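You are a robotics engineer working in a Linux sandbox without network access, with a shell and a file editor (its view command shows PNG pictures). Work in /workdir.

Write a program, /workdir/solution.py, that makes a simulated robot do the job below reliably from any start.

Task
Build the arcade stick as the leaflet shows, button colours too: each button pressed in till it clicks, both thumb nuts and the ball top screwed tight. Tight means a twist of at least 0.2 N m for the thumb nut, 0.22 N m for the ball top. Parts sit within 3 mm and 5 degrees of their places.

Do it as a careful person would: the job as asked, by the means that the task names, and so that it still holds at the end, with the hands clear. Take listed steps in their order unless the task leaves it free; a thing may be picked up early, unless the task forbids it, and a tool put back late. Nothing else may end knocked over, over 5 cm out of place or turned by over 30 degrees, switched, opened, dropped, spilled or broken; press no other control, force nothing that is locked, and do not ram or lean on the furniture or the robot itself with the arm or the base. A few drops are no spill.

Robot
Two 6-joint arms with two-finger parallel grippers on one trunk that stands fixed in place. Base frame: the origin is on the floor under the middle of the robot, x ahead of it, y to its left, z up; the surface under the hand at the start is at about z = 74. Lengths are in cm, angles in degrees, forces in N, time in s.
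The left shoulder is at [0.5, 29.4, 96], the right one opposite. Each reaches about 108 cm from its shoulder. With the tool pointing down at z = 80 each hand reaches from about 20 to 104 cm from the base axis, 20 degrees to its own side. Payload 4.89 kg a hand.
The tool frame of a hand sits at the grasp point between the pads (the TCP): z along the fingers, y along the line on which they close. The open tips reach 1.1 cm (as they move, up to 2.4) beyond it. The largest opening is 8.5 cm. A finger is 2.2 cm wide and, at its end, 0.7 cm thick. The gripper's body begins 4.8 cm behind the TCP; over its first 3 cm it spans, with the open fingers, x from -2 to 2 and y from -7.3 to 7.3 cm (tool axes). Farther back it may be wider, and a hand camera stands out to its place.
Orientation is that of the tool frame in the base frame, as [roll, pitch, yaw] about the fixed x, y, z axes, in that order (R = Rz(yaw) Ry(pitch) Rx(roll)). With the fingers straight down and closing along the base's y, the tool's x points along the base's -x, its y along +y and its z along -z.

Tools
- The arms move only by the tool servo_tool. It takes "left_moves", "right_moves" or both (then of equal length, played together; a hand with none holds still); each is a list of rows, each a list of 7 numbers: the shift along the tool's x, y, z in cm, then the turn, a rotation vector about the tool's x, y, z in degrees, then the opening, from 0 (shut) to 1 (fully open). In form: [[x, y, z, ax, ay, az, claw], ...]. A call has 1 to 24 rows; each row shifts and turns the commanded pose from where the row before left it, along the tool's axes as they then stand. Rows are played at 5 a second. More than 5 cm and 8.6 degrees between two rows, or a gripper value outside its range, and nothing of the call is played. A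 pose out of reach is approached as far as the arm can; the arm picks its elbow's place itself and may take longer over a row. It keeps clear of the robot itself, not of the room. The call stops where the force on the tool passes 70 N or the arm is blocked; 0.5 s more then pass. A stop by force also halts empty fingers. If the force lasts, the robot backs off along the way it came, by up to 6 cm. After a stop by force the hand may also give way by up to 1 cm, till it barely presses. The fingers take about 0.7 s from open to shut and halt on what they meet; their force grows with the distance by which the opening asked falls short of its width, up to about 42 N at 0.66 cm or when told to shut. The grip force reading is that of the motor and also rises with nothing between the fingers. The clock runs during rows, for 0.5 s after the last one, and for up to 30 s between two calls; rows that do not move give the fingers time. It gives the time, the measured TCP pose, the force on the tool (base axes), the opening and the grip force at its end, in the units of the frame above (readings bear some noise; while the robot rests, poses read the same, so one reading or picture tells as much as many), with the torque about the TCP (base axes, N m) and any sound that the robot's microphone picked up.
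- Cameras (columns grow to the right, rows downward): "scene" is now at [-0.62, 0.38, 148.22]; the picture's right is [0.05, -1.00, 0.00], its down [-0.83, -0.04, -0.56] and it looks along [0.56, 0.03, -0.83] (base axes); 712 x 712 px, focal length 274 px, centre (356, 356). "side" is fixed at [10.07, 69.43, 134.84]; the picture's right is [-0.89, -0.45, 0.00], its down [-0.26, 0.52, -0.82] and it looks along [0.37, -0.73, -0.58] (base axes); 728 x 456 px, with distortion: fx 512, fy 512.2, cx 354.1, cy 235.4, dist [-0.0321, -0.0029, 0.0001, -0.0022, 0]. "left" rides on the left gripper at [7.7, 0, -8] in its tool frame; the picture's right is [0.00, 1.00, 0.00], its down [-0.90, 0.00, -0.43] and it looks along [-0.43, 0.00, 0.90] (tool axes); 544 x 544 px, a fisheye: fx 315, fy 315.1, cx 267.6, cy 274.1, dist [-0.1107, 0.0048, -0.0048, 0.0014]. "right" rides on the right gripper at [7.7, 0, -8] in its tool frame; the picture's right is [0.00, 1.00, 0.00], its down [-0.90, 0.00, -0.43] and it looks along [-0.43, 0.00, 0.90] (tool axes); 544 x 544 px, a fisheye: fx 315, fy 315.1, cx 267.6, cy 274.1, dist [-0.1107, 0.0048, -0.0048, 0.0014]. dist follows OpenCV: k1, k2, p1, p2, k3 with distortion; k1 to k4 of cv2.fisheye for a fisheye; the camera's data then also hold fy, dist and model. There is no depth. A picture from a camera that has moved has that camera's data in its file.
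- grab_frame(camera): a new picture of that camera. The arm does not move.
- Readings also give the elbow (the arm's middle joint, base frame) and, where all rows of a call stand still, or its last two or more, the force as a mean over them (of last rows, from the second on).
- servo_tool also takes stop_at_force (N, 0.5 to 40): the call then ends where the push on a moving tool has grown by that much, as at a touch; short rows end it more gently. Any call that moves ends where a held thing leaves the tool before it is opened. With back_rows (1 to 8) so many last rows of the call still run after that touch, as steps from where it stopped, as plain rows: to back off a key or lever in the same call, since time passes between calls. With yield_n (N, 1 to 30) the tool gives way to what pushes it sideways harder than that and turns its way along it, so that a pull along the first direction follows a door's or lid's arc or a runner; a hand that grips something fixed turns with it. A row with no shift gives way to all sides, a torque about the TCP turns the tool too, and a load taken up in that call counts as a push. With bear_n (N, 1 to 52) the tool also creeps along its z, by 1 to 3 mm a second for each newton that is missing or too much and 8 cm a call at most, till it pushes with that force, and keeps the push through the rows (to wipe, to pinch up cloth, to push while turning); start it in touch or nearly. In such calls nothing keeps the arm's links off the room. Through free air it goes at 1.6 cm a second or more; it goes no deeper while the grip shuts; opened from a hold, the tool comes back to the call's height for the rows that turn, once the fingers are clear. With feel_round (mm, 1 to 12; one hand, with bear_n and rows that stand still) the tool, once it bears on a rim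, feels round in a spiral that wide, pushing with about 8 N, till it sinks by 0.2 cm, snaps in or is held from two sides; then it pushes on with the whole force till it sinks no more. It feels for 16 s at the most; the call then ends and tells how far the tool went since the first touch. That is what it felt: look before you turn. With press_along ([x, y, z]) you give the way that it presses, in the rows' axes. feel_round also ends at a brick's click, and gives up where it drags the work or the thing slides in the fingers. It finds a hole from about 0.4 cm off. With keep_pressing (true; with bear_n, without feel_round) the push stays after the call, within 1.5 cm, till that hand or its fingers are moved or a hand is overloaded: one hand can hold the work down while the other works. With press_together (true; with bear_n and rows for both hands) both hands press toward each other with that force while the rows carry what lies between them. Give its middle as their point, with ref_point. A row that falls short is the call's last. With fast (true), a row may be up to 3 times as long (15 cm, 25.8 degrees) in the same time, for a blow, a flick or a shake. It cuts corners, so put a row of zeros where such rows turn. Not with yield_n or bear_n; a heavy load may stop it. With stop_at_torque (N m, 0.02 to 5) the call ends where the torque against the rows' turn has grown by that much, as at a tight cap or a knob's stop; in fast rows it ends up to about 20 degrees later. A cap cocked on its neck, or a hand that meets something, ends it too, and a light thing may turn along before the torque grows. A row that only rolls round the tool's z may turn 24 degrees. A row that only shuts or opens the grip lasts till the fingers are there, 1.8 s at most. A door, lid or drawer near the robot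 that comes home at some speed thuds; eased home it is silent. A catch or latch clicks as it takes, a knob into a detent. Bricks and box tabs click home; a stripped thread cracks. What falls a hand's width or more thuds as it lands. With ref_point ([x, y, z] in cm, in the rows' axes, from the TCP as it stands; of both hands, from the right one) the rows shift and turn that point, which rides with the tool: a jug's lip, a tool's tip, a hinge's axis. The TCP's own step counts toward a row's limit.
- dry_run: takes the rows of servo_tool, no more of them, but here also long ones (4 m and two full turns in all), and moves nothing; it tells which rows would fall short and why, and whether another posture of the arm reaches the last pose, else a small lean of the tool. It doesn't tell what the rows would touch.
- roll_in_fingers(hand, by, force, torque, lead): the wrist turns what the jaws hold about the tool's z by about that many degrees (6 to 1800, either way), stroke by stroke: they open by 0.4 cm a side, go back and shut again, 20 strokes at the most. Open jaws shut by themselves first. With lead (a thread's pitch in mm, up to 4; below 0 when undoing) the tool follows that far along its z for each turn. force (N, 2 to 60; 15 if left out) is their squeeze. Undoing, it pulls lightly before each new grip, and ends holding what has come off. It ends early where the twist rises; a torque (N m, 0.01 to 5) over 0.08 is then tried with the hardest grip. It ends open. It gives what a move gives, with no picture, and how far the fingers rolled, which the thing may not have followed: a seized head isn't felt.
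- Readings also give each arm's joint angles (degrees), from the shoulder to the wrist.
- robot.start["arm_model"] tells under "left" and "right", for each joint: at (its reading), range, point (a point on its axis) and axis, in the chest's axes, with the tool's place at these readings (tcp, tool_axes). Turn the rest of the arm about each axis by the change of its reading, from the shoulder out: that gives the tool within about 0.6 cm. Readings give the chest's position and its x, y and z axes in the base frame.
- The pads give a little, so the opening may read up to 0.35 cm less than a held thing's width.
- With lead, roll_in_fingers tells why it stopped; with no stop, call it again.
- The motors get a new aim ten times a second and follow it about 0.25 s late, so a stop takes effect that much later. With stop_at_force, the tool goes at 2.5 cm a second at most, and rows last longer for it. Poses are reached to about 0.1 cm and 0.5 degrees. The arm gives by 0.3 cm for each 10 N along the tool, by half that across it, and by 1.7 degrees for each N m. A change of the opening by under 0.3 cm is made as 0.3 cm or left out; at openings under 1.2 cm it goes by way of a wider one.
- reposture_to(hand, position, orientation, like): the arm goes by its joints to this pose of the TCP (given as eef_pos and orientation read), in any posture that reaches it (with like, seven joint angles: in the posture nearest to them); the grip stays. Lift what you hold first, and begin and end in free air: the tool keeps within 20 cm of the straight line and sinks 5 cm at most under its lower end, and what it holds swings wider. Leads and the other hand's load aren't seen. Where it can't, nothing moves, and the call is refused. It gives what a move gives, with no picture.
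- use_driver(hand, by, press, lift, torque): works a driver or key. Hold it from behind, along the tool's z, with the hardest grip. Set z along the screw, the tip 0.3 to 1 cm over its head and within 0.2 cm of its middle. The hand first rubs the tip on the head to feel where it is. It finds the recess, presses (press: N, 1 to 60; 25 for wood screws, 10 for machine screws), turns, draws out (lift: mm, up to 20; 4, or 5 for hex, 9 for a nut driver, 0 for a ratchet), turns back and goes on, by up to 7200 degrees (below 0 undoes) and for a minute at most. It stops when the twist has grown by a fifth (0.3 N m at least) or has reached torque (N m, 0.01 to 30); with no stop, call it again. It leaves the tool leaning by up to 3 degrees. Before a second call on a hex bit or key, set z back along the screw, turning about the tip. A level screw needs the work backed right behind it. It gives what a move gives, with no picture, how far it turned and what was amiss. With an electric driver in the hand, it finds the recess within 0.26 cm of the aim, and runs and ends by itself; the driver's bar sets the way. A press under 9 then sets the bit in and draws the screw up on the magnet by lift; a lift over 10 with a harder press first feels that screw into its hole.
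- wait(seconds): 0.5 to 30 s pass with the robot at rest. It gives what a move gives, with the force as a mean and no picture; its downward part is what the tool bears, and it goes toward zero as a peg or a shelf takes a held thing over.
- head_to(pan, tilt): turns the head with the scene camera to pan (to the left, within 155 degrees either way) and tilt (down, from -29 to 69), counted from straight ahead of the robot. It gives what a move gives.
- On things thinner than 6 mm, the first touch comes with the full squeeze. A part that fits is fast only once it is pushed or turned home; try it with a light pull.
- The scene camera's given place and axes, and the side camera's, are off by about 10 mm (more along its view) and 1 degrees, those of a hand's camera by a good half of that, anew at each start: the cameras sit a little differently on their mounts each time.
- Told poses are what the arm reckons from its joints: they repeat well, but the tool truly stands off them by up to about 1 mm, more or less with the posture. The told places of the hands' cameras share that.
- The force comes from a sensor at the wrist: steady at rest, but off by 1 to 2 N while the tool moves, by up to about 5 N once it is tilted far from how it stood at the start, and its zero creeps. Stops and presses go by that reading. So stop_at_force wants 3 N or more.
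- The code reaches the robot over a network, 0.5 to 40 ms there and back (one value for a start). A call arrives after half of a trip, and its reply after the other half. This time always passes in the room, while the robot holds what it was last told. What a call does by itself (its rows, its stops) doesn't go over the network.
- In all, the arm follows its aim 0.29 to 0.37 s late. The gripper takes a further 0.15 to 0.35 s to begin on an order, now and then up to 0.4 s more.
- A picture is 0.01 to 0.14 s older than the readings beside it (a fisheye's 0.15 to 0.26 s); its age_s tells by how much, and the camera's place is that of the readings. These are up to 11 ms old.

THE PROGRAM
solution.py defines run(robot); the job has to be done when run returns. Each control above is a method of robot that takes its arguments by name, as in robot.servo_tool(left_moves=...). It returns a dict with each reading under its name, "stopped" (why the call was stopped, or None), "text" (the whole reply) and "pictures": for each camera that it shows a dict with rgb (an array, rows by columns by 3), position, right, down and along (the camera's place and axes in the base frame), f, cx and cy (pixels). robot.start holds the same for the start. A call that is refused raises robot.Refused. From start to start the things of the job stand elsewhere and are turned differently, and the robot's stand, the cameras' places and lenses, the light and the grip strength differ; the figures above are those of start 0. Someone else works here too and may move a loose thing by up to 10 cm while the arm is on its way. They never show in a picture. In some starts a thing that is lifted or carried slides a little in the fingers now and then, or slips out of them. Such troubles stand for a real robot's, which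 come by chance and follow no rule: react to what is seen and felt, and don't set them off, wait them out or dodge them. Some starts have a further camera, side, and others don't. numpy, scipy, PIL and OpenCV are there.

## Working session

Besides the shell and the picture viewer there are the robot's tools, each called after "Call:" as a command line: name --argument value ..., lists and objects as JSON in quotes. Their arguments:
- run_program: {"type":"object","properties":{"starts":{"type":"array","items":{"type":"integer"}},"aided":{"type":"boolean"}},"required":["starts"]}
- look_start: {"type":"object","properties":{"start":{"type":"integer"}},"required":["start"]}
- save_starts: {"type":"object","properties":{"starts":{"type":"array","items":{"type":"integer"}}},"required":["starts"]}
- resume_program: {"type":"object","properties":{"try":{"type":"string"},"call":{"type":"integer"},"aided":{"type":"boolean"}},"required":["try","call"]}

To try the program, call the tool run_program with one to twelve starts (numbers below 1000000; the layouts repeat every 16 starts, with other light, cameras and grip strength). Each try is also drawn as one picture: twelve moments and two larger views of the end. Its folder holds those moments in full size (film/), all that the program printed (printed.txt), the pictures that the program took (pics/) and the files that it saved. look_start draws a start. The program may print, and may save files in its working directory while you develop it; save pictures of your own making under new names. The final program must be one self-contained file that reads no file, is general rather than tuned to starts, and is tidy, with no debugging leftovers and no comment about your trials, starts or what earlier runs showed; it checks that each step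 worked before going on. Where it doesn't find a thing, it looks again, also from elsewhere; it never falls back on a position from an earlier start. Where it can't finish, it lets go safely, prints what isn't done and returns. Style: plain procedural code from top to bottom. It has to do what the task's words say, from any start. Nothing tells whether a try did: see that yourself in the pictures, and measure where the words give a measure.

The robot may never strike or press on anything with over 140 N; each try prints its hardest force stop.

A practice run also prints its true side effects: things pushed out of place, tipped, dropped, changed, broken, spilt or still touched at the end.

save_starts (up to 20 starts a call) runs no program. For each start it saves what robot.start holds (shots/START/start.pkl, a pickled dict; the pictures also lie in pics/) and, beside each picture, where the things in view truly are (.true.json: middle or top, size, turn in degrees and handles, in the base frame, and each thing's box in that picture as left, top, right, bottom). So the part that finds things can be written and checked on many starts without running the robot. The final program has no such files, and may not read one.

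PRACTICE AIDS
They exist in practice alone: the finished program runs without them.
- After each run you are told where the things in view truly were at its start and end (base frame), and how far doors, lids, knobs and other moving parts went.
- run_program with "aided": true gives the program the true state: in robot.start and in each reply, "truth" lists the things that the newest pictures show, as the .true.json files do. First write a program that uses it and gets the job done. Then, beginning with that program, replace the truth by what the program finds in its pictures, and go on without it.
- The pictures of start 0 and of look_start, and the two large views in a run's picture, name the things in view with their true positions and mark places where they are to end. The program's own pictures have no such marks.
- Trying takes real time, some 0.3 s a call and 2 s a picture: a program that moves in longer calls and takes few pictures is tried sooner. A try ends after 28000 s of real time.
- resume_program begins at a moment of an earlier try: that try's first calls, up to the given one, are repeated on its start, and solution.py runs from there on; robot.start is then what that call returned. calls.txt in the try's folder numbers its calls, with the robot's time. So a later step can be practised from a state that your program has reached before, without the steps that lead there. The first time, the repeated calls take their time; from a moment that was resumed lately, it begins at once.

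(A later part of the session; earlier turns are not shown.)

```bash
cd /workdir; cat src/45_round.py src/50_bench.py
```

```text
# ---------------------------------------------------------------- round parts
# A round part's frame lies in its middle, with z along its axis. Its profile lists (z, radius)
# from the bottom up; its rings are circles that show on it within its silhouette.
# A fit needs a support of least. depth is how far below its middle the finger tips go, stand the
# height of the stand that it comes on, and tilts are the poses that it is searched in.

def round_part(name, profile, rings, least, depth=0.0, stand=0.0, tilts=(0, 20, 40, 62, 83, 140, 180)):
    profile = np.array([(profile[0][0], 0), *profile, (profile[-1][0], 0)])
    radius = profile[:, 1].max()
    return SimpleNamespace(name=name, profile=profile, rings=rings, least=least, depth=depth, stand=stand, tilts=tilts,
                           radius=radius, half=-profile[0, 0], waist=profile[profile[:, 1] > radius - 0.03, 0].mean())


BIG_BUTTON = round_part("button", [(-1.4, 1.33), (-1.18, 1.46), (0.68, 1.46), (0.68, 1.7), (0.78, 1.68), (0.95, 1.4),
                                   (0.95, 1.25), (1.27, 1.24), (1.42, 0.8)], [(1.27, 1.24)], 0.42, -0.1)
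SMALL_BUTTON = round_part("small button", [(-1.3, 0.97), (-1.08, 1.15), (0.5, 1.15), (0.5, 1.38), (0.7, 1.36),
                                           (0.7, 0.96), (1.1, 0.94), (1.28, 0.68)], [(1.1, 0.94)], 0.3, -0.05)
NUT = round_part("thumb nut", [(-0.7, 0.6), (-0.4, 0.6), (-0.4, 1.28), (0.48, 1.28), (0.66, 1.19)],
                 [(0.66, 1.19), (0.66, 0.33), (-0.7, 0.33)], 0.58, 0.25)
SLEEVE = round_part("sleeve", [(-1.6, 0.65), (1.6, 0.65)], [(1.6, 0.5), (-1.6, 0.5)], 0.56, -0.3, tilts=(0, 75, 90))
WASHER = round_part("washer", [(-0.1, 1.9), (0.1, 1.9)], [(0.1, 0.71)], 0.6, 0.45, stand=1.0, tilts=(0, 20))
BALL = round_part("ball top", [(1.75 * np.sin(a), 1.75 * np.cos(a)) for a in np.linspace(-1.3, 1.5, 15)], [], 0.85, 0.8,
                  stand=0.3, tilts=(0,))
SHAFT = round_part("shaft", [(-1.85, 0.45), (0.8, 0.45), (0.8, 0.3), (1.85, 0.3)], [], 0.3)
SHAPES_IN = {"red": [BIG_BUTTON, BALL], "yellow": [BIG_BUTTON, NUT], "green": [BIG_BUTTON], "blue": [BIG_BUTTON],
             "white": [SMALL_BUTTON, NUT], "black": [SMALL_BUTTON, SLEEVE, WASHER]}


def round_edges(shape, floor=0.0):
    """A function that gives the part's visible edges above the floor for a view and a pose."""
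    heights, radii = shape.profile.T
    corners = [circle(0, 0, z, r, 0) for z, r in shape.profile[1:-1]]
    rings = [circle(0, 0, z, r, 0) for z, r in shape.rings]
    slopes = np.diff(shape.profile, axis=0)

    def edges_of(view, frame):
        eye, rows = (view.pos - frame.pos) @ frame.rot, list(rings)
        for i, edges in enumerate(corners):
            sight = eye - edges[:, :3]
            below, above = (dz * (sight * edges[:, 3:6]).sum(1) > dr * sight[:, 2] for dz, dr in slopes[i:i + 2])
            if tuple(shape.profile[i + 1]) not in shape.rings:
                rows.append(edges[below != above])
        for (z, r), (dz, dr) in zip(shape.profile, slopes):
            if dr == 0 and np.hypot(*eye[:2]) > 2 * r:
                for side in (1, -1):
                    outward = spin(heading(eye) + side * np.degrees(np.arccos(r / np.hypot(*eye[:2]))))[:, 0]
                    count = int(dz * np.hypot(*unit(eye)[:2]) / 0.2)
                    rows += [[*(r * outward + h * UP), *outward, *UP, 0] for h in np.linspace(z, z + dz, count + 2)[1:-1]]
        rows = np.vstack(rows)
        sight = rows[:, None, :3] + unit(eye - rows[:, None, :3]) * np.geomspace(0.08, 4, 28)[:, None]
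        inside = np.interp(sight[..., 2], heights, radii, 0, 0) - np.hypot(sight[..., 0], sight[..., 1])
        return rows[(inside < 0.02).all(1) & (rows[:, :3] @ frame.rot[2] + frame.pos[2] > floor)]

    return edges_of


def resting_height(shape, axis):
    """How high the part's middle is over its lowest point when its axis points this way."""
    return (shape.profile @ [-axis[2], np.hypot(*axis[:2])]).max()


def lowest_point(shape, frame):
    return frame.pos[2] - resting_height(shape, frame.rot[:, 2])


def fit_round(views, shape, near, ground, lifts, least_tilt):
    """The pose in which this part best explains the pictures, or None. It is near that place, its lowest
    point one of the lifts over the ground. It counts as upright unless a tilt over least_tilt is clearly better."""
    sunk = max(lifts) < 0
    edges_of, fields = round_edges(shape, ground if sunk else 0), [edge_field(view.rgb) for view in views]
    shifts = np.vstack([level_grid([0, 0, lift - lifts[0]], 1.3, 0.13).reshape(-1, 3) for lift in set(lifts)])
    guesses = []
    for tilt in shape.tilts:
        for azimuth in np.linspace(0, 360, 1 + int(20 * np.sin(np.radians(tilt))), endpoint=False):
            rot = spin(azimuth) @ rotation([0, tilt, 0])
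            frame, score = pose([near[0], near[1], ground + lifts[0] + resting_height(shape, rot[:, 2])], rot), 0
            for view, field in zip(views, fields):
                pixels, normals, seen = projected_edges(view, edges_of(view, frame), frame)
                moved = project(view, frame.pos + shifts) - project(view, frame.pos)
                at = np.clip(np.round(pixels[seen] + moved[:, None]).astype(int), 0, len(field) - 1)
                score = score + (field[at[..., 1], at[..., 0]] @ (normals[seen] @ [1, -1j]) ** 2).real - 0.2 * seen.sum()
            guesses.append((score.max(), pose(frame.pos + shifts[score.argmax()], rot)))
    upright = fit_edges(views, edges_of, guesses[0][1], [0.3, 0.3, 0.3, 0, 0, 0], (5, 4, 3, 3, 2, 2), 6)
    tilted = [fit_edges(views, edges_of, guess, [0.3, 0.3, 0.3, 10, 10, 10], (4, 3, 3, 2, 2), 6)
              for _, guess in sorted(guesses, key=lambda g: -g[0])[:4]]
    fits = [fit for fit in tilted if tilt_of(fit) > least_tilt and fit.support > max(shape.least, 0.55)]
    fits += [upright] if upright.support > shape.least + 0.15 * sunk else []
    fits = [fit for fit in fits if fit.count > 40 and lowest_point(shape, fit) > ground + min(lifts) - 0.5]
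    for fit in fits:
        fit.shape, fit.score = shape, fit.count * (2 - 1 / fit.support)
    return max(fits, key=lambda fit: fit.score + 45 * (fit is upright), default=None)


def colour_of(views, fit):
    """The colour that most of the part shows."""
    inner, outer = [], []
    for view in views:
        facing = rotation(swing(UP, view.pos - fit.pos))
        radius = 0.4 if fit.shape is SLEEVE else 0.8 * fit.shape.radius
        for found, radii in ((inner, np.linspace(0.5, 1, 4) * radius), (outer, [2.4, 2.8])):
            points = np.vstack([circle(0, 0, 0, r, 0)[:, :3] for r in radii]) @ facing.T + fit.pos
            found.append(sample(view.rgb, project(view, points)[None])[0])
    inner, outer = np.vstack(inner), np.vstack(outer)
    shares = {colour: np.mean(strength > 0.12 + 2 * least) for colour, (strength, least) in tints(inner).items()
              if colour in ("red", "yellow", "green", "blue")}
    if max(shares.values()) > 0.3:
        return max(shares, key=shares.get)
    return "white" if np.median(inner.max(1)) > 0.8 * np.median(outer.max(1)) else "black"


def recognise(views, near, ground, colour, on_panel):
    """Which of the parts that come in this colour rests near that place, and how, or None."""
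    fits = []
    for shape in SHAPES_IN[colour]:
        levels = [(0.0,) if on_panel else (0.0, -0.3, -TRAY_THICKNESS, shape.stand)]
        if on_panel and colour != "black":                      # an empty hole looks like a sunken black part
            levels += [(-1.0, -0.7, -1.3), (-1.8, -1.5, -2.1)]
        least_tilt = 55 if shape is SMALL_BUTTON and colour == "black" else 9
        fits += [fit_round(views, shape, near, ground, lifts, least_tilt) for lifts in levels]
    part = max(filter(None, fits), key=lambda fit: fit.score, default=None)
    if part:
        part.colour = colour_of(views, part)
        if part.shape is NUT and part.colour == "white":        # brass that glares
            part.colour = "yellow"
    return part


def hole_in_ball(view, ball):
    """The direction in which the ball's threaded hole faces, if the picture shows it."""
    flat = level_grid([0, 0, 0], 1, 0.04).reshape(-1, 3)
    flat = flat[np.linalg.norm(flat, axis=1) < 0.94]
    flat[:, 2] = np.sqrt(1 - (flat ** 2).sum(1))
    directions = flat @ rotation(swing(UP, view.pos - ball.pos)).T
    red = sample(view.rgb[..., 0], project(view, ball.pos + 1.7 * directions)[None])[0] + 10.0
    apart = np.degrees(np.arccos(np.clip(directions @ directions.T, -1, 1)))
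    spot, ring = apart < 8, (apart > 16) & (apart < 26)
    darkness = (ring @ red / ring.sum(1)) / (spot @ red / spot.sum(1))
    return directions[darkness.argmax()] if darkness.max() > 1.9 else None


# ---------------------------------------------------------------- what lies where

WRIST_BOXES = np.array([((-4.3, -4.5, -30.0), (4.3, 4.5, -7.8)), ((2.0, -2.5, -10.5), (9.7, 2.5, -6.5))])
LEAFLET_SLOPE = 0.53
SURVEYS = [[(-14, -13), (5, -13), (26, -13), (28, 11), (4, 12)],
           [(16, 4), (34, 6), (34, -14), (16, -14), (-3, -14), (-26, -12), (-26, 10), (-8, 10), (2, 2)]]
LEFT_PLACES = [(-20, -14), (-3, -16), (12, -14), (-28, -4), (-24, 8), (14, 2)]


def new_bench():
    """blobs are the patches of colour seen so far, fitted what stands on the panel, ruled_out the
    places already looked at in vain, and snags the points where a finger met something unseen."""
    fitted = [SimpleNamespace(place=stud, radius=0.4, top=1.2) for stud in STUDS]
    return SimpleNamespace(case=None, panel=None, closed=False, fitted=fitted, shaft=LEVER_PLACE, blobs=[],
                           ruled_out=[], leaflet=np.empty((0, 3)), snags=np.empty((0, 3)))


def facing(bench):
    """The tool's yaw with the camera toward the front of the case."""
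    return heading(bench.case.rot[:, 1])


def post(place, bottom, top, radius):
    return np.vstack([circle(place[0], place[1], z, r, 0)[::2, :3]
                      for z in np.arange(top, bottom, -0.9) for r in (radius, radius / 2)])


def obstacles(arm, bench):
    """Points on everything that the hand has to keep clear of."""
    case = [rectangle(0, 0, z, *CASE_HALF, 0, 0.5)[:, :3] for z in np.arange(0, -CASE_HEIGHT, -0.9)]
    case += [post(thing.place, 0, thing.top, thing.radius) for thing in bench.fitted]
    case += [post(place, -CASE_HEIGHT, -1.5, 0.45) for place in TRAY_HANDLES]
    points = [(np.vstack(case) + PANEL_THICKNESS * UP) @ bench.case.rot.T + bench.case.pos, bench.leaflet, bench.snags]
    if not bench.closed and not (arm.held and arm.held.shape is PANEL):
        points.append(PANEL.outline[:, :3] @ bench.panel.rot.T + bench.panel.pos)
    return np.vstack(points + [post(blob.pos, arm.tray - 0.5, arm.tray + 3, min(blob.radius + 0.1, 1.75))
                               for blob in bench.blobs if not over_case(bench, blob.pos)])


def room(points, tool, gap):
    """How far the hand stays from the nearest of the points; below 0 it hits one."""
    local = seen_from(tool, points[np.linalg.norm(points - tool.pos, axis=1) < 24])
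    boxes = np.vstack([hand_boxes(gap), WRIST_BOXES])
    beyond = np.maximum(boxes.min(1)[:, None] - local, local - boxes.max(1)[:, None])
    return (np.linalg.norm(np.maximum(beyond, 0), axis=2) + np.minimum(beyond.max(2), 0)).min(initial=10)


def off_the_wall(bench, tool):
    """Whether the forearm keeps clear of the wall at the table's right end."""
    return seen_from(bench.case, point_of(tool, 0, 0, -24))[0] < 50


def over_case(bench, pos, margin=0.0):
    return np.all(np.abs(seen_from(bench.case, pos)[..., :2]) < np.add(CASE_HALF, margin), axis=-1)


def find_leaflet(views, bench, cell=0.3):
    """Points on the leaflet: the leaning plane behind the case on which the views agree."""
    def on_plane(x, foot, height):
        local = np.stack([x, foot + LEAFLET_SLOPE * height, height - CASE_HEIGHT - TRAY_THICKNESS], -1)
        return local @ bench.case.rot.T + bench.case.pos

    xs, feet, agreement = np.arange(-40, 40, cell), np.arange(9, 26, 0.4), []
    x, height = np.meshgrid(xs, np.arange(3.5, 17, cell))
    for foot in feet:
        prints = []
        for view in views:
            pixels = project(view, on_plane(x, foot, height))
            grey = sample(view.rgb, pixels).mean(2)
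            fine = cv2.GaussianBlur(grey, (0, 0), 0.8) - cv2.GaussianBlur(grey, (0, 0), 3)
            prints.append(fine / np.sqrt(cv2.GaussianBlur(fine ** 2, (0, 0), 3) + 16) * in_picture(view, pixels))
        agreement.append((np.sum(prints, 0) ** 2 - np.sum(np.square(prints), 0)).mean(0) / 2)
    agreement = np.minimum(cv2.blur(np.array(agreement), (9, 1)), 1.0) - 0.35
    found = []
    for middle in feet[8:-8]:
        for slope in np.arange(-0.26, 0.27, 0.02):
            line = middle + slope * xs
            total = np.cumsum(agreement[np.abs(line - feet[:, None]).argmin(0), np.arange(len(xs))])
            last = (total - np.minimum.accumulate(total)).argmax()
            first = total[:last + 1].argmin()
            found.append((total[last] - total[first], middle, slope, xs[first], xs[last]))
    _, middle, slope, left, right = max(found)
    if right - left < 15:
        middle, slope, left, right = 12.0, 0.0, -25.0, 25.0     # not seen: keep off the whole back
    x, height = np.meshgrid(np.arange(right + 1, min(left, right - 44) - 1, -0.8), np.arange(0, 28, 0.8))
    return on_plane(x, middle + slope * x - 0.4, height).reshape(-1, 3)


def note_blobs(arm, bench, view):
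    """Adds the view's patches of colour that may be loose parts on the table or on the panel."""
    level, top = arm.tray + 1.5, bench.case.pos[2] + 1.2
    for blob in find_blobs(view, np.array([*view.tool.pos[:2], level]), 21):
        sight = blob.pos + np.linspace(0, 1, 30)[:, None] * (view.pos - blob.pos)
        x, y, _ = seen_from(bench.case, blob.pos)
        if not (abs(x) < 48 and -28.5 < y < 26) or np.any(level_distance(bench.leaflet, blob.pos) < 1):
            continue
        if not np.any(over_case(bench, sight, 0.4) & (sight[:, 2] < top)):
            if bench.closed or np.any(np.abs(seen_from(bench.panel, blob.pos)[:2]) > np.add(CASE_HALF, 0.8)):
                bench.blobs.append(blob)
        elif bench.closed:
            blob.pos = on_level(view, project(view, blob.pos), top)
            local = seen_from(bench.case, blob.pos)[:2]
            if over_case(bench, blob.pos) and all(level_distance(local, thing.place) > 1.8 for thing in bench.fitted):
                bench.blobs.append(blob)


def forget_blobs(bench, pos, radius):
    bench.blobs = [blob for blob in bench.blobs if level_distance(blob.pos, pos) > radius]


def survey(arm, bench, stations, turn=0):
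    bench.blobs, bench.ruled_out, views = [], [], []
    for x, y in stations:
        target = pose(point_of(bench.case, x, y, 14), tool_rotation(facing(bench) + turn))
        if reaches(arm, target):
            travel(arm, target, target.pos[2], gap=FULL_GAP)
            views.append(look(arm))
    if not len(bench.leaflet):
        bench.leaflet = find_leaflet(views, bench)
    for view in views:
        note_blobs(arm, bench, view)


def stations_over(arm, place, height, turns):
    """Poses over a place, or as near it as the arm gets, with the wrist turned by these angles."""
    for shift in (0, 2, 4, 6, 9, -3, -6, -9):
        over = np.array([*(place[:2] + shift * unit(unit(place[:2] - arm.base) + [1, 0])), arm.tray + height])
        yaws = sorted(natural_yaw(arm, over) + np.array(turns), key=lambda yaw: abs(yaw - yaw_and_lean(arm, arm.aim)[0]))
        stations = [pose(over, tool_rotation(yaw)) for yaw in yaws]
        if reaches(arm, *stations):
            return stations
    return []


def look_closely(arm, bench, place):
    """Two views of a place from different sides."""
    views = []
    for station in stations_over(arm, place, CRUISE + 1.5 * over_case(bench, place), (-35, 35)):
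        travel(arm, station, station.pos[2], gap=FULL_GAP)
        views.append(look(arm))
    forget_blobs(bench, place, 7.5)
    known = bench.blobs
    bench.blobs = []
    for view in views:
        note_blobs(arm, bench, view)
    bench.blobs = known + [blob for blob in bench.blobs if level_distance(blob.pos, place) < 13]
    return views


def likely_places(bench, shape, colour, hint):
    """Where the part may lie, the likeliest place first. One that was lost is searched for before its twin."""
    tint = {"black": ("black", "grey"), "yellow": ("yellow", "white") if shape is NUT else ("yellow",)}.get(colour, (colour,))
    blobs = [blob for blob in bench.blobs if blob.colour in tint]
    places = []
    for blob in blobs:
        mates = [mate for mate in blobs if level_distance(mate.pos, blob.pos) < 1.5]
        weights = [np.exp(-((mate.radius - 0.93 * shape.radius) / 0.3) ** 2) / (1 if mate.colour == tint[0] else 2) + 0.02
                   for mate in mates]
        pos = np.average([mate.pos for mate in mates], axis=0, weights=weights)
        x, y, _ = seen_from(bench.case, pos)
        off_tray = max(0, abs(x) - 38, y - 13, -y - 24)
        doubt = 3 * over_case(bench, pos) if hint is None else level_distance(pos, hint) / 3
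        places.append((max(weights) * min(len(mates), 3) ** 0.5 / (1 + off_tray / 2 + doubt), pos))
    return [pos for _, pos in sorted(places, key=lambda place: -place[0])
            if all(level_distance(pos, other) > 1.7 or seen not in (shape.name + colour, "")
                   for other, seen in bench.ruled_out)]


def is_fitted(bench, part):
    local = seen_from(bench.panel, part.pos)
    return any(level_distance(local, thing.place) < 0.6 and abs(thing.radius - part.shape.radius) < 0.01
               for thing in bench.fitted)


def find_round(arm, bench, shape, colour):
    """Looks for the part at the likely places, and surveys the table anew when they run out."""
    for stations, turn in [(None, 0), (SURVEYS[0], 0), (SURVEYS[1], 0), (SURVEYS[0] + SURVEYS[1], 50)]:
        if stations:
            survey(arm, bench, stations, turn)
        hint = None if stations else arm.hint
        for count in range(6):
            places = [hint] if hint is not None and count == 0 else likely_places(bench, shape, colour, hint)
            if not places:
                break
            views = look_closely(arm, bench, places[0])
            nearby = [pos for pos in likely_places(bench, shape, colour, hint) if level_distance(pos, places[0]) < 2.5]
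            near = (nearby + places)[0]
            ground = bench.panel.pos[2] if over_case(bench, near) else arm.tray
            part = views and recognise(views, near, ground, colour, over_case(bench, near))
            if part and part.shape is shape and part.colour == colour and not is_fitted(bench, part):
                settle(arm, bench, part, ground, views)
                return part
            bench.ruled_out += [(pos, shape.name + colour) for pos in (places[0], near)]
    require(False, f"no {colour} {shape.name} was found")


def settle(arm, bench, part, ground, views):
    """Completes a found part: the level of the ground round it, and which way a ball's hole faces."""
    lowest = lowest_point(part.shape, part)
    levels = [ground] if over_case(bench, part.pos) else [ground, ground - TRAY_THICKNESS, ground + part.shape.stand]
    foot = min(levels, key=lambda level: abs(level - lowest))
    part.ground = min(ground, foot)
    if abs(foot - lowest) < 0.25:
        part.pos[2] += foot - lowest
    forget_blobs(bench, part.pos, max(part.shape.radius, part.shape.half) + 0.5)
    if part.shape is BALL:
        hole = find_hole(arm, bench, part, views)
        part.rot = np.eye(3) if hole is None else rotation(swing(UP, -hole))


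def find_hole(arm, bench, ball, views):
    """Looks for the ball's hole from above, then from all sides; unseen, it faces down."""
    holes = [hole for hole in (hole_in_ball(view, ball) for view in views) if hole is not None]
    points = obstacles(arm, bench)
    for turn in (-120, -40, 40, 120):
        station = viewpoint(ball.pos, 19, natural_yaw(arm, ball.pos) + turn, -22)
        if not holes and room(points, station, FULL_GAP) > 1 and off_the_wall(bench, station) and reaches(arm, station):
            travel(arm, station, arm.tray + CRUISE)
            holes = [hole for hole in [hole_in_ball(look(arm), ball)] if hole is not None]
    return unit(np.sum(holes, 0)) if holes else None


def find_in_view(arm, shape, places, height, yaw, barred=None):
    """Looks for a flat part from over each place in turn, and returns it once it is right below."""
    places = [np.array(place[:2], float) for place in places]
    for _ in range(len(places) + 4):
        if not places:
            break
        place = places.pop(0)
        for station in stations_over(arm, place, height, [wrap(yaw - natural_yaw(arm, place))]):
            travel(arm, station, station.pos[2], gap=FULL_GAP)
            view = look(arm)
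            middle = pose(on_level(view, view.centre, arm.tray + shape.height), np.eye(3))
            part = find_flat([view], shape, middle, 6 + 0.7 * height, barred=barred)
            if part and level_distance(part.pos, place) < 0.5 * height - 2:
                return part
            if part:
                places.insert(0, part.pos[:2])
    require(False, f"the {shape.name} was not found")


def find_fallen(arm, bench, shape):
    """Looks where a flat part has left the fingers, if it has; there it may lie tilted on other things."""
    views = arm.hint is not None and look_closely(arm, bench, arm.hint)
    for tilt in (0, 10, 20, 30) if views else ():
        planes = [pose([*arm.hint[:2], arm.tray + shape.height + lift], rotation(spin(azimuth) @ [tilt, 0, 0]))
                  for lift in (0, 1.5, 3, 4.5) for azimuth in range(0, 360, 45 if tilt else 360)]
        fits = [find_flat(views, shape, plane, 11) for plane in planes]
        fits = [fit for fit in fits if fit and fit.pos[2] > arm.tray + shape.height - 1]
        if fits:
            return max(fits, key=lambda fit: fit.support)
    return None
```

```bash
cd /workdir; cat src/60_handle.py
```

```text
# ---------------------------------------------------------------- taking, carrying, putting down

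LEAN_DOWN, LEAN_UP = -30, 60                  # the pitches between which the hand clears the tray


def grip_option(tool, width, cost=0.0, end=None):
    """A way to take a part. end is the tool's pitch for setting it down, if that is to follow."""
    return SimpleNamespace(pos=tool.pos, rot=tool.rot, width=width, cost=cost, end=end)


def approach(arm, tool):
    return at_height(tool, max(arm.tray + CRUISE - 1, tool.pos[2] + 5))


def choose_grip(arm, bench, options):
    """The grip and the opening that keep the hand clearest of everything else."""
    points = obstacles(arm, bench)

    def merit(choice):
        tool, gap = choice
        turn = abs(yaw_and_lean(arm, tool)[0] - natural_yaw(arm, tool.pos))
        clear = room(points, tool, gap)
        return min(clear, 0.7) - 1.5 * (clear < 0.05) - 3 * (turn > 160) - turn / 600 - tool.cost + 0.4 * (gap - tool.width)

    choices = [(tool, tool.width + extra) for tool in options if off_the_wall(bench, tool) for extra in (1.4, 0.7)]
    for tool, gap in sorted(choices, key=merit, reverse=True):
        if reaches(arm, approach(arm, tool), tool):
            return tool, gap
    require(False, "the part is out of reach")


def grasp(arm, bench, shape, part, tool, gap, hang):
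    """Lowers the open fingers round the part and shuts them. hang is how far the part or the
    fingers reach below the TCP."""
    arm.hint = part.pos
    travel(arm, approach(arm, tool), arm.tray + CRUISE - 1, gap=gap)
    if feel_down(arm, tool.pos[2], 5, 0.5) > tool.pos[2] + 0.35:
        tips = [point_of(tool_pose(arm), x, side * (gap / 2 + 0.4), tip_reach(gap)) for x in (-1, 0, 1) for side in (-1, 1)]
        bench.snags = np.vstack([bench.snags, tips])
        require(False, f"a finger met something beside the {shape.name}")
    shut = set_gap(arm, 0)
    require(abs(shut - tool.width) < 0.4, f"the fingers did not shut on the {shape.name}")
    bench.snags = np.empty((0, 3))
    grip = compose(inverse(tool_pose(arm)), part)
    arm.held = SimpleNamespace(pos=grip.pos, rot=grip.rot, shape=shape, width=shut, gap=gap, hang=hang,
                               pitch=tool.end, home=arm.aim)
    away = min((part.pos - point_of(bench.case, *handle) for handle in TRAY_HANDLES), key=np.linalg.norm) * [1, 1, 0]
    if np.linalg.norm(away) < tool.width / 2 + 1.2 and shape is not PANEL:
        move(arm, pose(arm.aim.pos + 0.2 * UP + 0.8 * unit(away), arm.aim.rot))


def carry(arm, bench, target):
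    """Takes the held part to a tool pose, just over whatever is on the way."""
    points, way = obstacles(arm, bench), np.linspace(arm.aim.pos, target.pos, 25)
    spread = 14 if arm.held.shape is PANEL else 5.5
    below = points[(level_distance(points[:, None], way).min(1) < spread) & (points[:, 2] < arm.tray + 9.5)]
    travel(arm, target, below[:, 2].max(initial=arm.tray + 2) + 1.5 + arm.held.hang, step=3.0)


def release(arm, gap):
    """Opens the fingers and lifts the hand straight off."""
    note_let_go(arm)
    set_gap(arm, gap)
    move(arm, at_height(arm.aim, max(arm.tray + CRUISE, arm.aim.pos[2] + 4)))


def put_down(arm, bench):
    """Sets the held part down at its home."""
    home = arm.held.home
    carry(arm, bench, at_height(home, home.pos[2] + 1.5))
    feel_down(arm, home.pos[2] - 0.9, 3, 0.2)
    release(arm, arm.held.gap)


def round_grip(part, rot, depth, floor, cost, end):
    """The grip with the finger tips this far beyond the part's middle, but over the floor."""
    tip = tip_reach(2 * part.shape.radius)
    tool = pose(part.pos - (tip - depth) * rot[:, 2], rot)
    corners = [point_of(tool, x, y * (part.shape.radius + 1.3), tip) for x in (-1.12, 1.12) for y in (-1, 1)]
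    lift = max(0, floor - min(corner[2] for corner in corners))
    return grip_option(at_height(tool, tool.pos[2] + lift), 2 * part.shape.radius, cost + lift, end)


def work_spot(arm, bench):
    """A free place on the tray before the case, where the hand can lean both ways along its front."""
    points, choices = obstacles(arm, bench), []
    for x, y, turn in product(range(10, -14, -2), (-16, -17.5, -14.5), (90, -90)):
        spot, yaw = point_of(bench.case, x, y, -CASE_HEIGHT), facing(bench) + turn
        rots = [tool_rotation(yaw, pitch) for pitch in (LEAN_DOWN, 0, LEAN_UP)]
        tools = [pose(spot + 1.4 * UP - 2 * rot[:, 2], rot) for rot in rots]
        clear = min([1.2, level_distance(points, spot).min() - 3] + [room(points, tool, 4.8) for tool in tools])
        choices.append((clear, spot, yaw, tools))
    for _, spot, yaw, tools in sorted(choices, key=lambda choice: -choice[0]):
        if reaches(arm, *[at_height(tool, arm.tray + CRUISE + 1) for tool in tools], tools[-1]):
            return spot, yaw
    require(False, "there is no place to set a part down")


def resting_pose(held, rot, spot):
    """The tool pose, turned as rot, in which the held round part rests at the spot."""
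    middle = spot + resting_height(held.shape, (rot @ held.rot)[:, 2]) * UP
    return pose(middle - rot @ held.pos, rot)


def set_home_upright(arm, bench):
    """Makes the work spot the place where the held round part is to be set down, upright."""
    spot, yaw = work_spot(arm, bench)
    lean = swing((tool_rotation(yaw) @ arm.held.rot)[:, 2], UP)
    arm.held.home = resting_pose(arm.held, rotation(unit(lean) * min(np.linalg.norm(lean), 35)) @ tool_rotation(yaw), spot)


def stand_up(arm, bench, part):
    """Takes a part that is tilted, lying or hard to reach to the work spot and turns it toward upright
    on the way. Where the hand has no room to lean, the part is only laid there, ready for the next turn."""
    axis, tilt = part.rot[:, 2], tilt_of(part)
    floor = max(part.ground, arm.tray if tilt < 55 else 0) + 0.12
    options = []
    if tilt < 24:
        for yaw, pitch in product(range(0, 360, 15), (0, 18)):
            rot = rotation(swing(UP, axis)) @ tool_rotation(yaw, pitch)
            options.append(round_grip(part, rot, max(part.shape.depth, 0.2), floor, pitch / 40, pitch))
    else:
        turn = min(90, tilt if tilt < 105 else tilt - 90)
        shallow = max(floor, point_of(part, 0, 0, part.shape.waist)[2] - 0.35)
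        for side, (lowest, cost) in product((1, -1), [(floor, 0.0), (shallow, 0.8)]):
            yaw = heading(-side * axis)
            first = min(0, max(LEAN_DOWN, 50 - turn)) if side > 0 else 0
            if LEAN_DOWN <= first + side * turn <= LEAN_UP:
                depth = 0.45 if first + side * turn > 45 else 0.7
                options.append(round_grip(part, tool_rotation(yaw, first), depth, lowest, cost, first + side * turn))
            cost += 1.0 if tilt > 45 else 0.3
            options += [round_grip(part, tool_rotation(yaw, pitch), 0.7, lowest, cost + abs(pitch) / 40, pitch)
                        for pitch in (0, 18, -18)]
    tool, gap = choose_grip(arm, bench, options)
    grasp(arm, bench, part.shape, part, tool, gap, 4.3)
    spot, yaw = work_spot(arm, bench)
    if (tool_rotation(0, tool.end) @ arm.held.rot)[0, 2] > 0.3:     # lay its top toward the camera's side
        yaw -= 180
    arm.held.home = resting_pose(arm.held, tool_rotation(yaw, tool.end), spot)
    put_down(arm, bench)


def upright_grip(part, yaw):
    """A washer that is off its stand lies so low that only the corners of the finger tips hold it."""
    if part.shape is not WASHER or part.pos[2] > part.ground + 0.45:
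        return round_grip(part, tool_rotation(yaw), part.shape.depth, part.ground + 0.12, 0, 0)
    rot = tool_rotation(yaw, 20)
    return grip_option(pose(part.pos - rot @ [-1.05, 0, 2.25] - 0.35 * UP, rot), 2 * part.shape.radius - 0.1, 0, 20)


def fetch_round(arm, bench, shape, colour):
    """Finds the part, stands it up if need be, and takes it upright."""
    for _ in range(5):
        part = find_round(arm, bench, shape, colour)
        grip = pose(part.pos + UP, tool_rotation(natural_yaw(arm, part.pos)))
        if tilt_of(part) < 1 and reaches(arm, approach(arm, grip), grip):
            break
        stand_up(arm, bench, part)
    require(tilt_of(part) < 1, f"the {shape.name} would not stand up")
    tool, gap = choose_grip(arm, bench, [upright_grip(part, yaw) for yaw in range(0, 360, 10)])
    hang = max(tool.pos[2] - part.pos[2] + shape.half, tip_reach(2 * shape.radius))
    grasp(arm, bench, shape, part, tool, gap, hang)
    arm.held.pos[1] = 0
    if abs(part.ground - arm.tray) > 0.3:
        set_home_upright(arm, bench)


def flat_grips(shape, part):
    """The ways to take the lever unit or the board. By the ends of its long header, the board can
    only be set down elsewhere."""
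    if shape is LEVER:
        grips = [((0, 0, -1.4), turn, 5.3, 0) for turn in (0, 90, 180, 270)]
    else:
        grips = [((x, 0, 0), turn, 3.6, abs(x) / 8) for x in (0, -0.8, 0.8, -1.6, 1.6) for turn in (0, 180)]
        grips += [((0, y, 0.2), turn, 5.46, 1.0) for y in (-0.5, -1.4) for turn in (90, 270)]
    options = []
    for (tips, turn, width, cost), pitch in product(grips, (0, 15, -15)):
        rot = tool_rotation(turn, pitch)
        grip = pose(tips + abs(pitch) / 60 * UP - tip_reach(width) * rot[:, 2], rot)
        options.append(grip_option(compose(part, grip), width, cost + abs(pitch) / 5, pitch if cost >= 1 else None))
    return options


def fetch_flat(arm, bench, shape, near):
    """Finds the lever unit or the board, first near this place before the case, and takes it."""
    for _ in range(3):
        places = [point_of(bench.case, x, y) for x, y in [near] + LEFT_PLACES]
        part = (find_fallen(arm, bench, shape)
                or find_in_view(arm, shape, places, CRUISE + 1, facing(bench), lambda pos: over_case(bench, pos)))
        part = fit_flat(look_closely(arm, bench, part.pos), shape, part, [0.4, 0.4, 0.3, 3, 3, 3])
        require(part.support > shape.least - 0.1, f"the {shape.name} has been moved")
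        bench.blobs = [blob for blob in bench.blobs if np.any(np.abs(seen_from(part, blob.pos)[:2]) > shape.size + 0.7)]
        if tilt_of(part) < 3:
            part = level_pose(part, part.pos[2])
        tool, gap = choose_grip(arm, bench, flat_grips(shape, part))
        grasp(arm, bench, shape, part, tool, gap, tool.pos[2] - part.pos[2] + shape.height)
        if tool.end is None:
            return
        spot, yaw = work_spot(arm, bench)
        rot = tool_rotation(yaw, tool.end)
        arm.held.home = pose(spot + shape.height * UP - rot @ arm.held.pos, rot)
        put_down(arm, bench)
    require(False, f"the {shape.name} is hemmed in")


def held_over(arm, frame):
    """The tool pose that brings the held part into this pose."""
    return compose(frame, inverse(arm.held))


def insert(arm, goal, enough, force, spiral, touch=3):
    """Lowers the held part to the goal. If it stops above enough, the hand pushes, and then feels for
    the way in. Both are heights of the part. Returns the height that it reached."""
    drop = -(arm.aim.rot @ arm.held.pos)[2]
    height = feel_down(arm, goal + drop, touch, 0.2) - drop
    for options in ({}, {"feel_round": spiral}):
        if height > enough:
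            height = press(arm, force, **options) - drop
    require(height < enough, f"the {arm.held.shape.name} did not go in")
    if height < goal - 0.3:
        move(arm, at_height(arm.aim, goal + drop))
    return height
```

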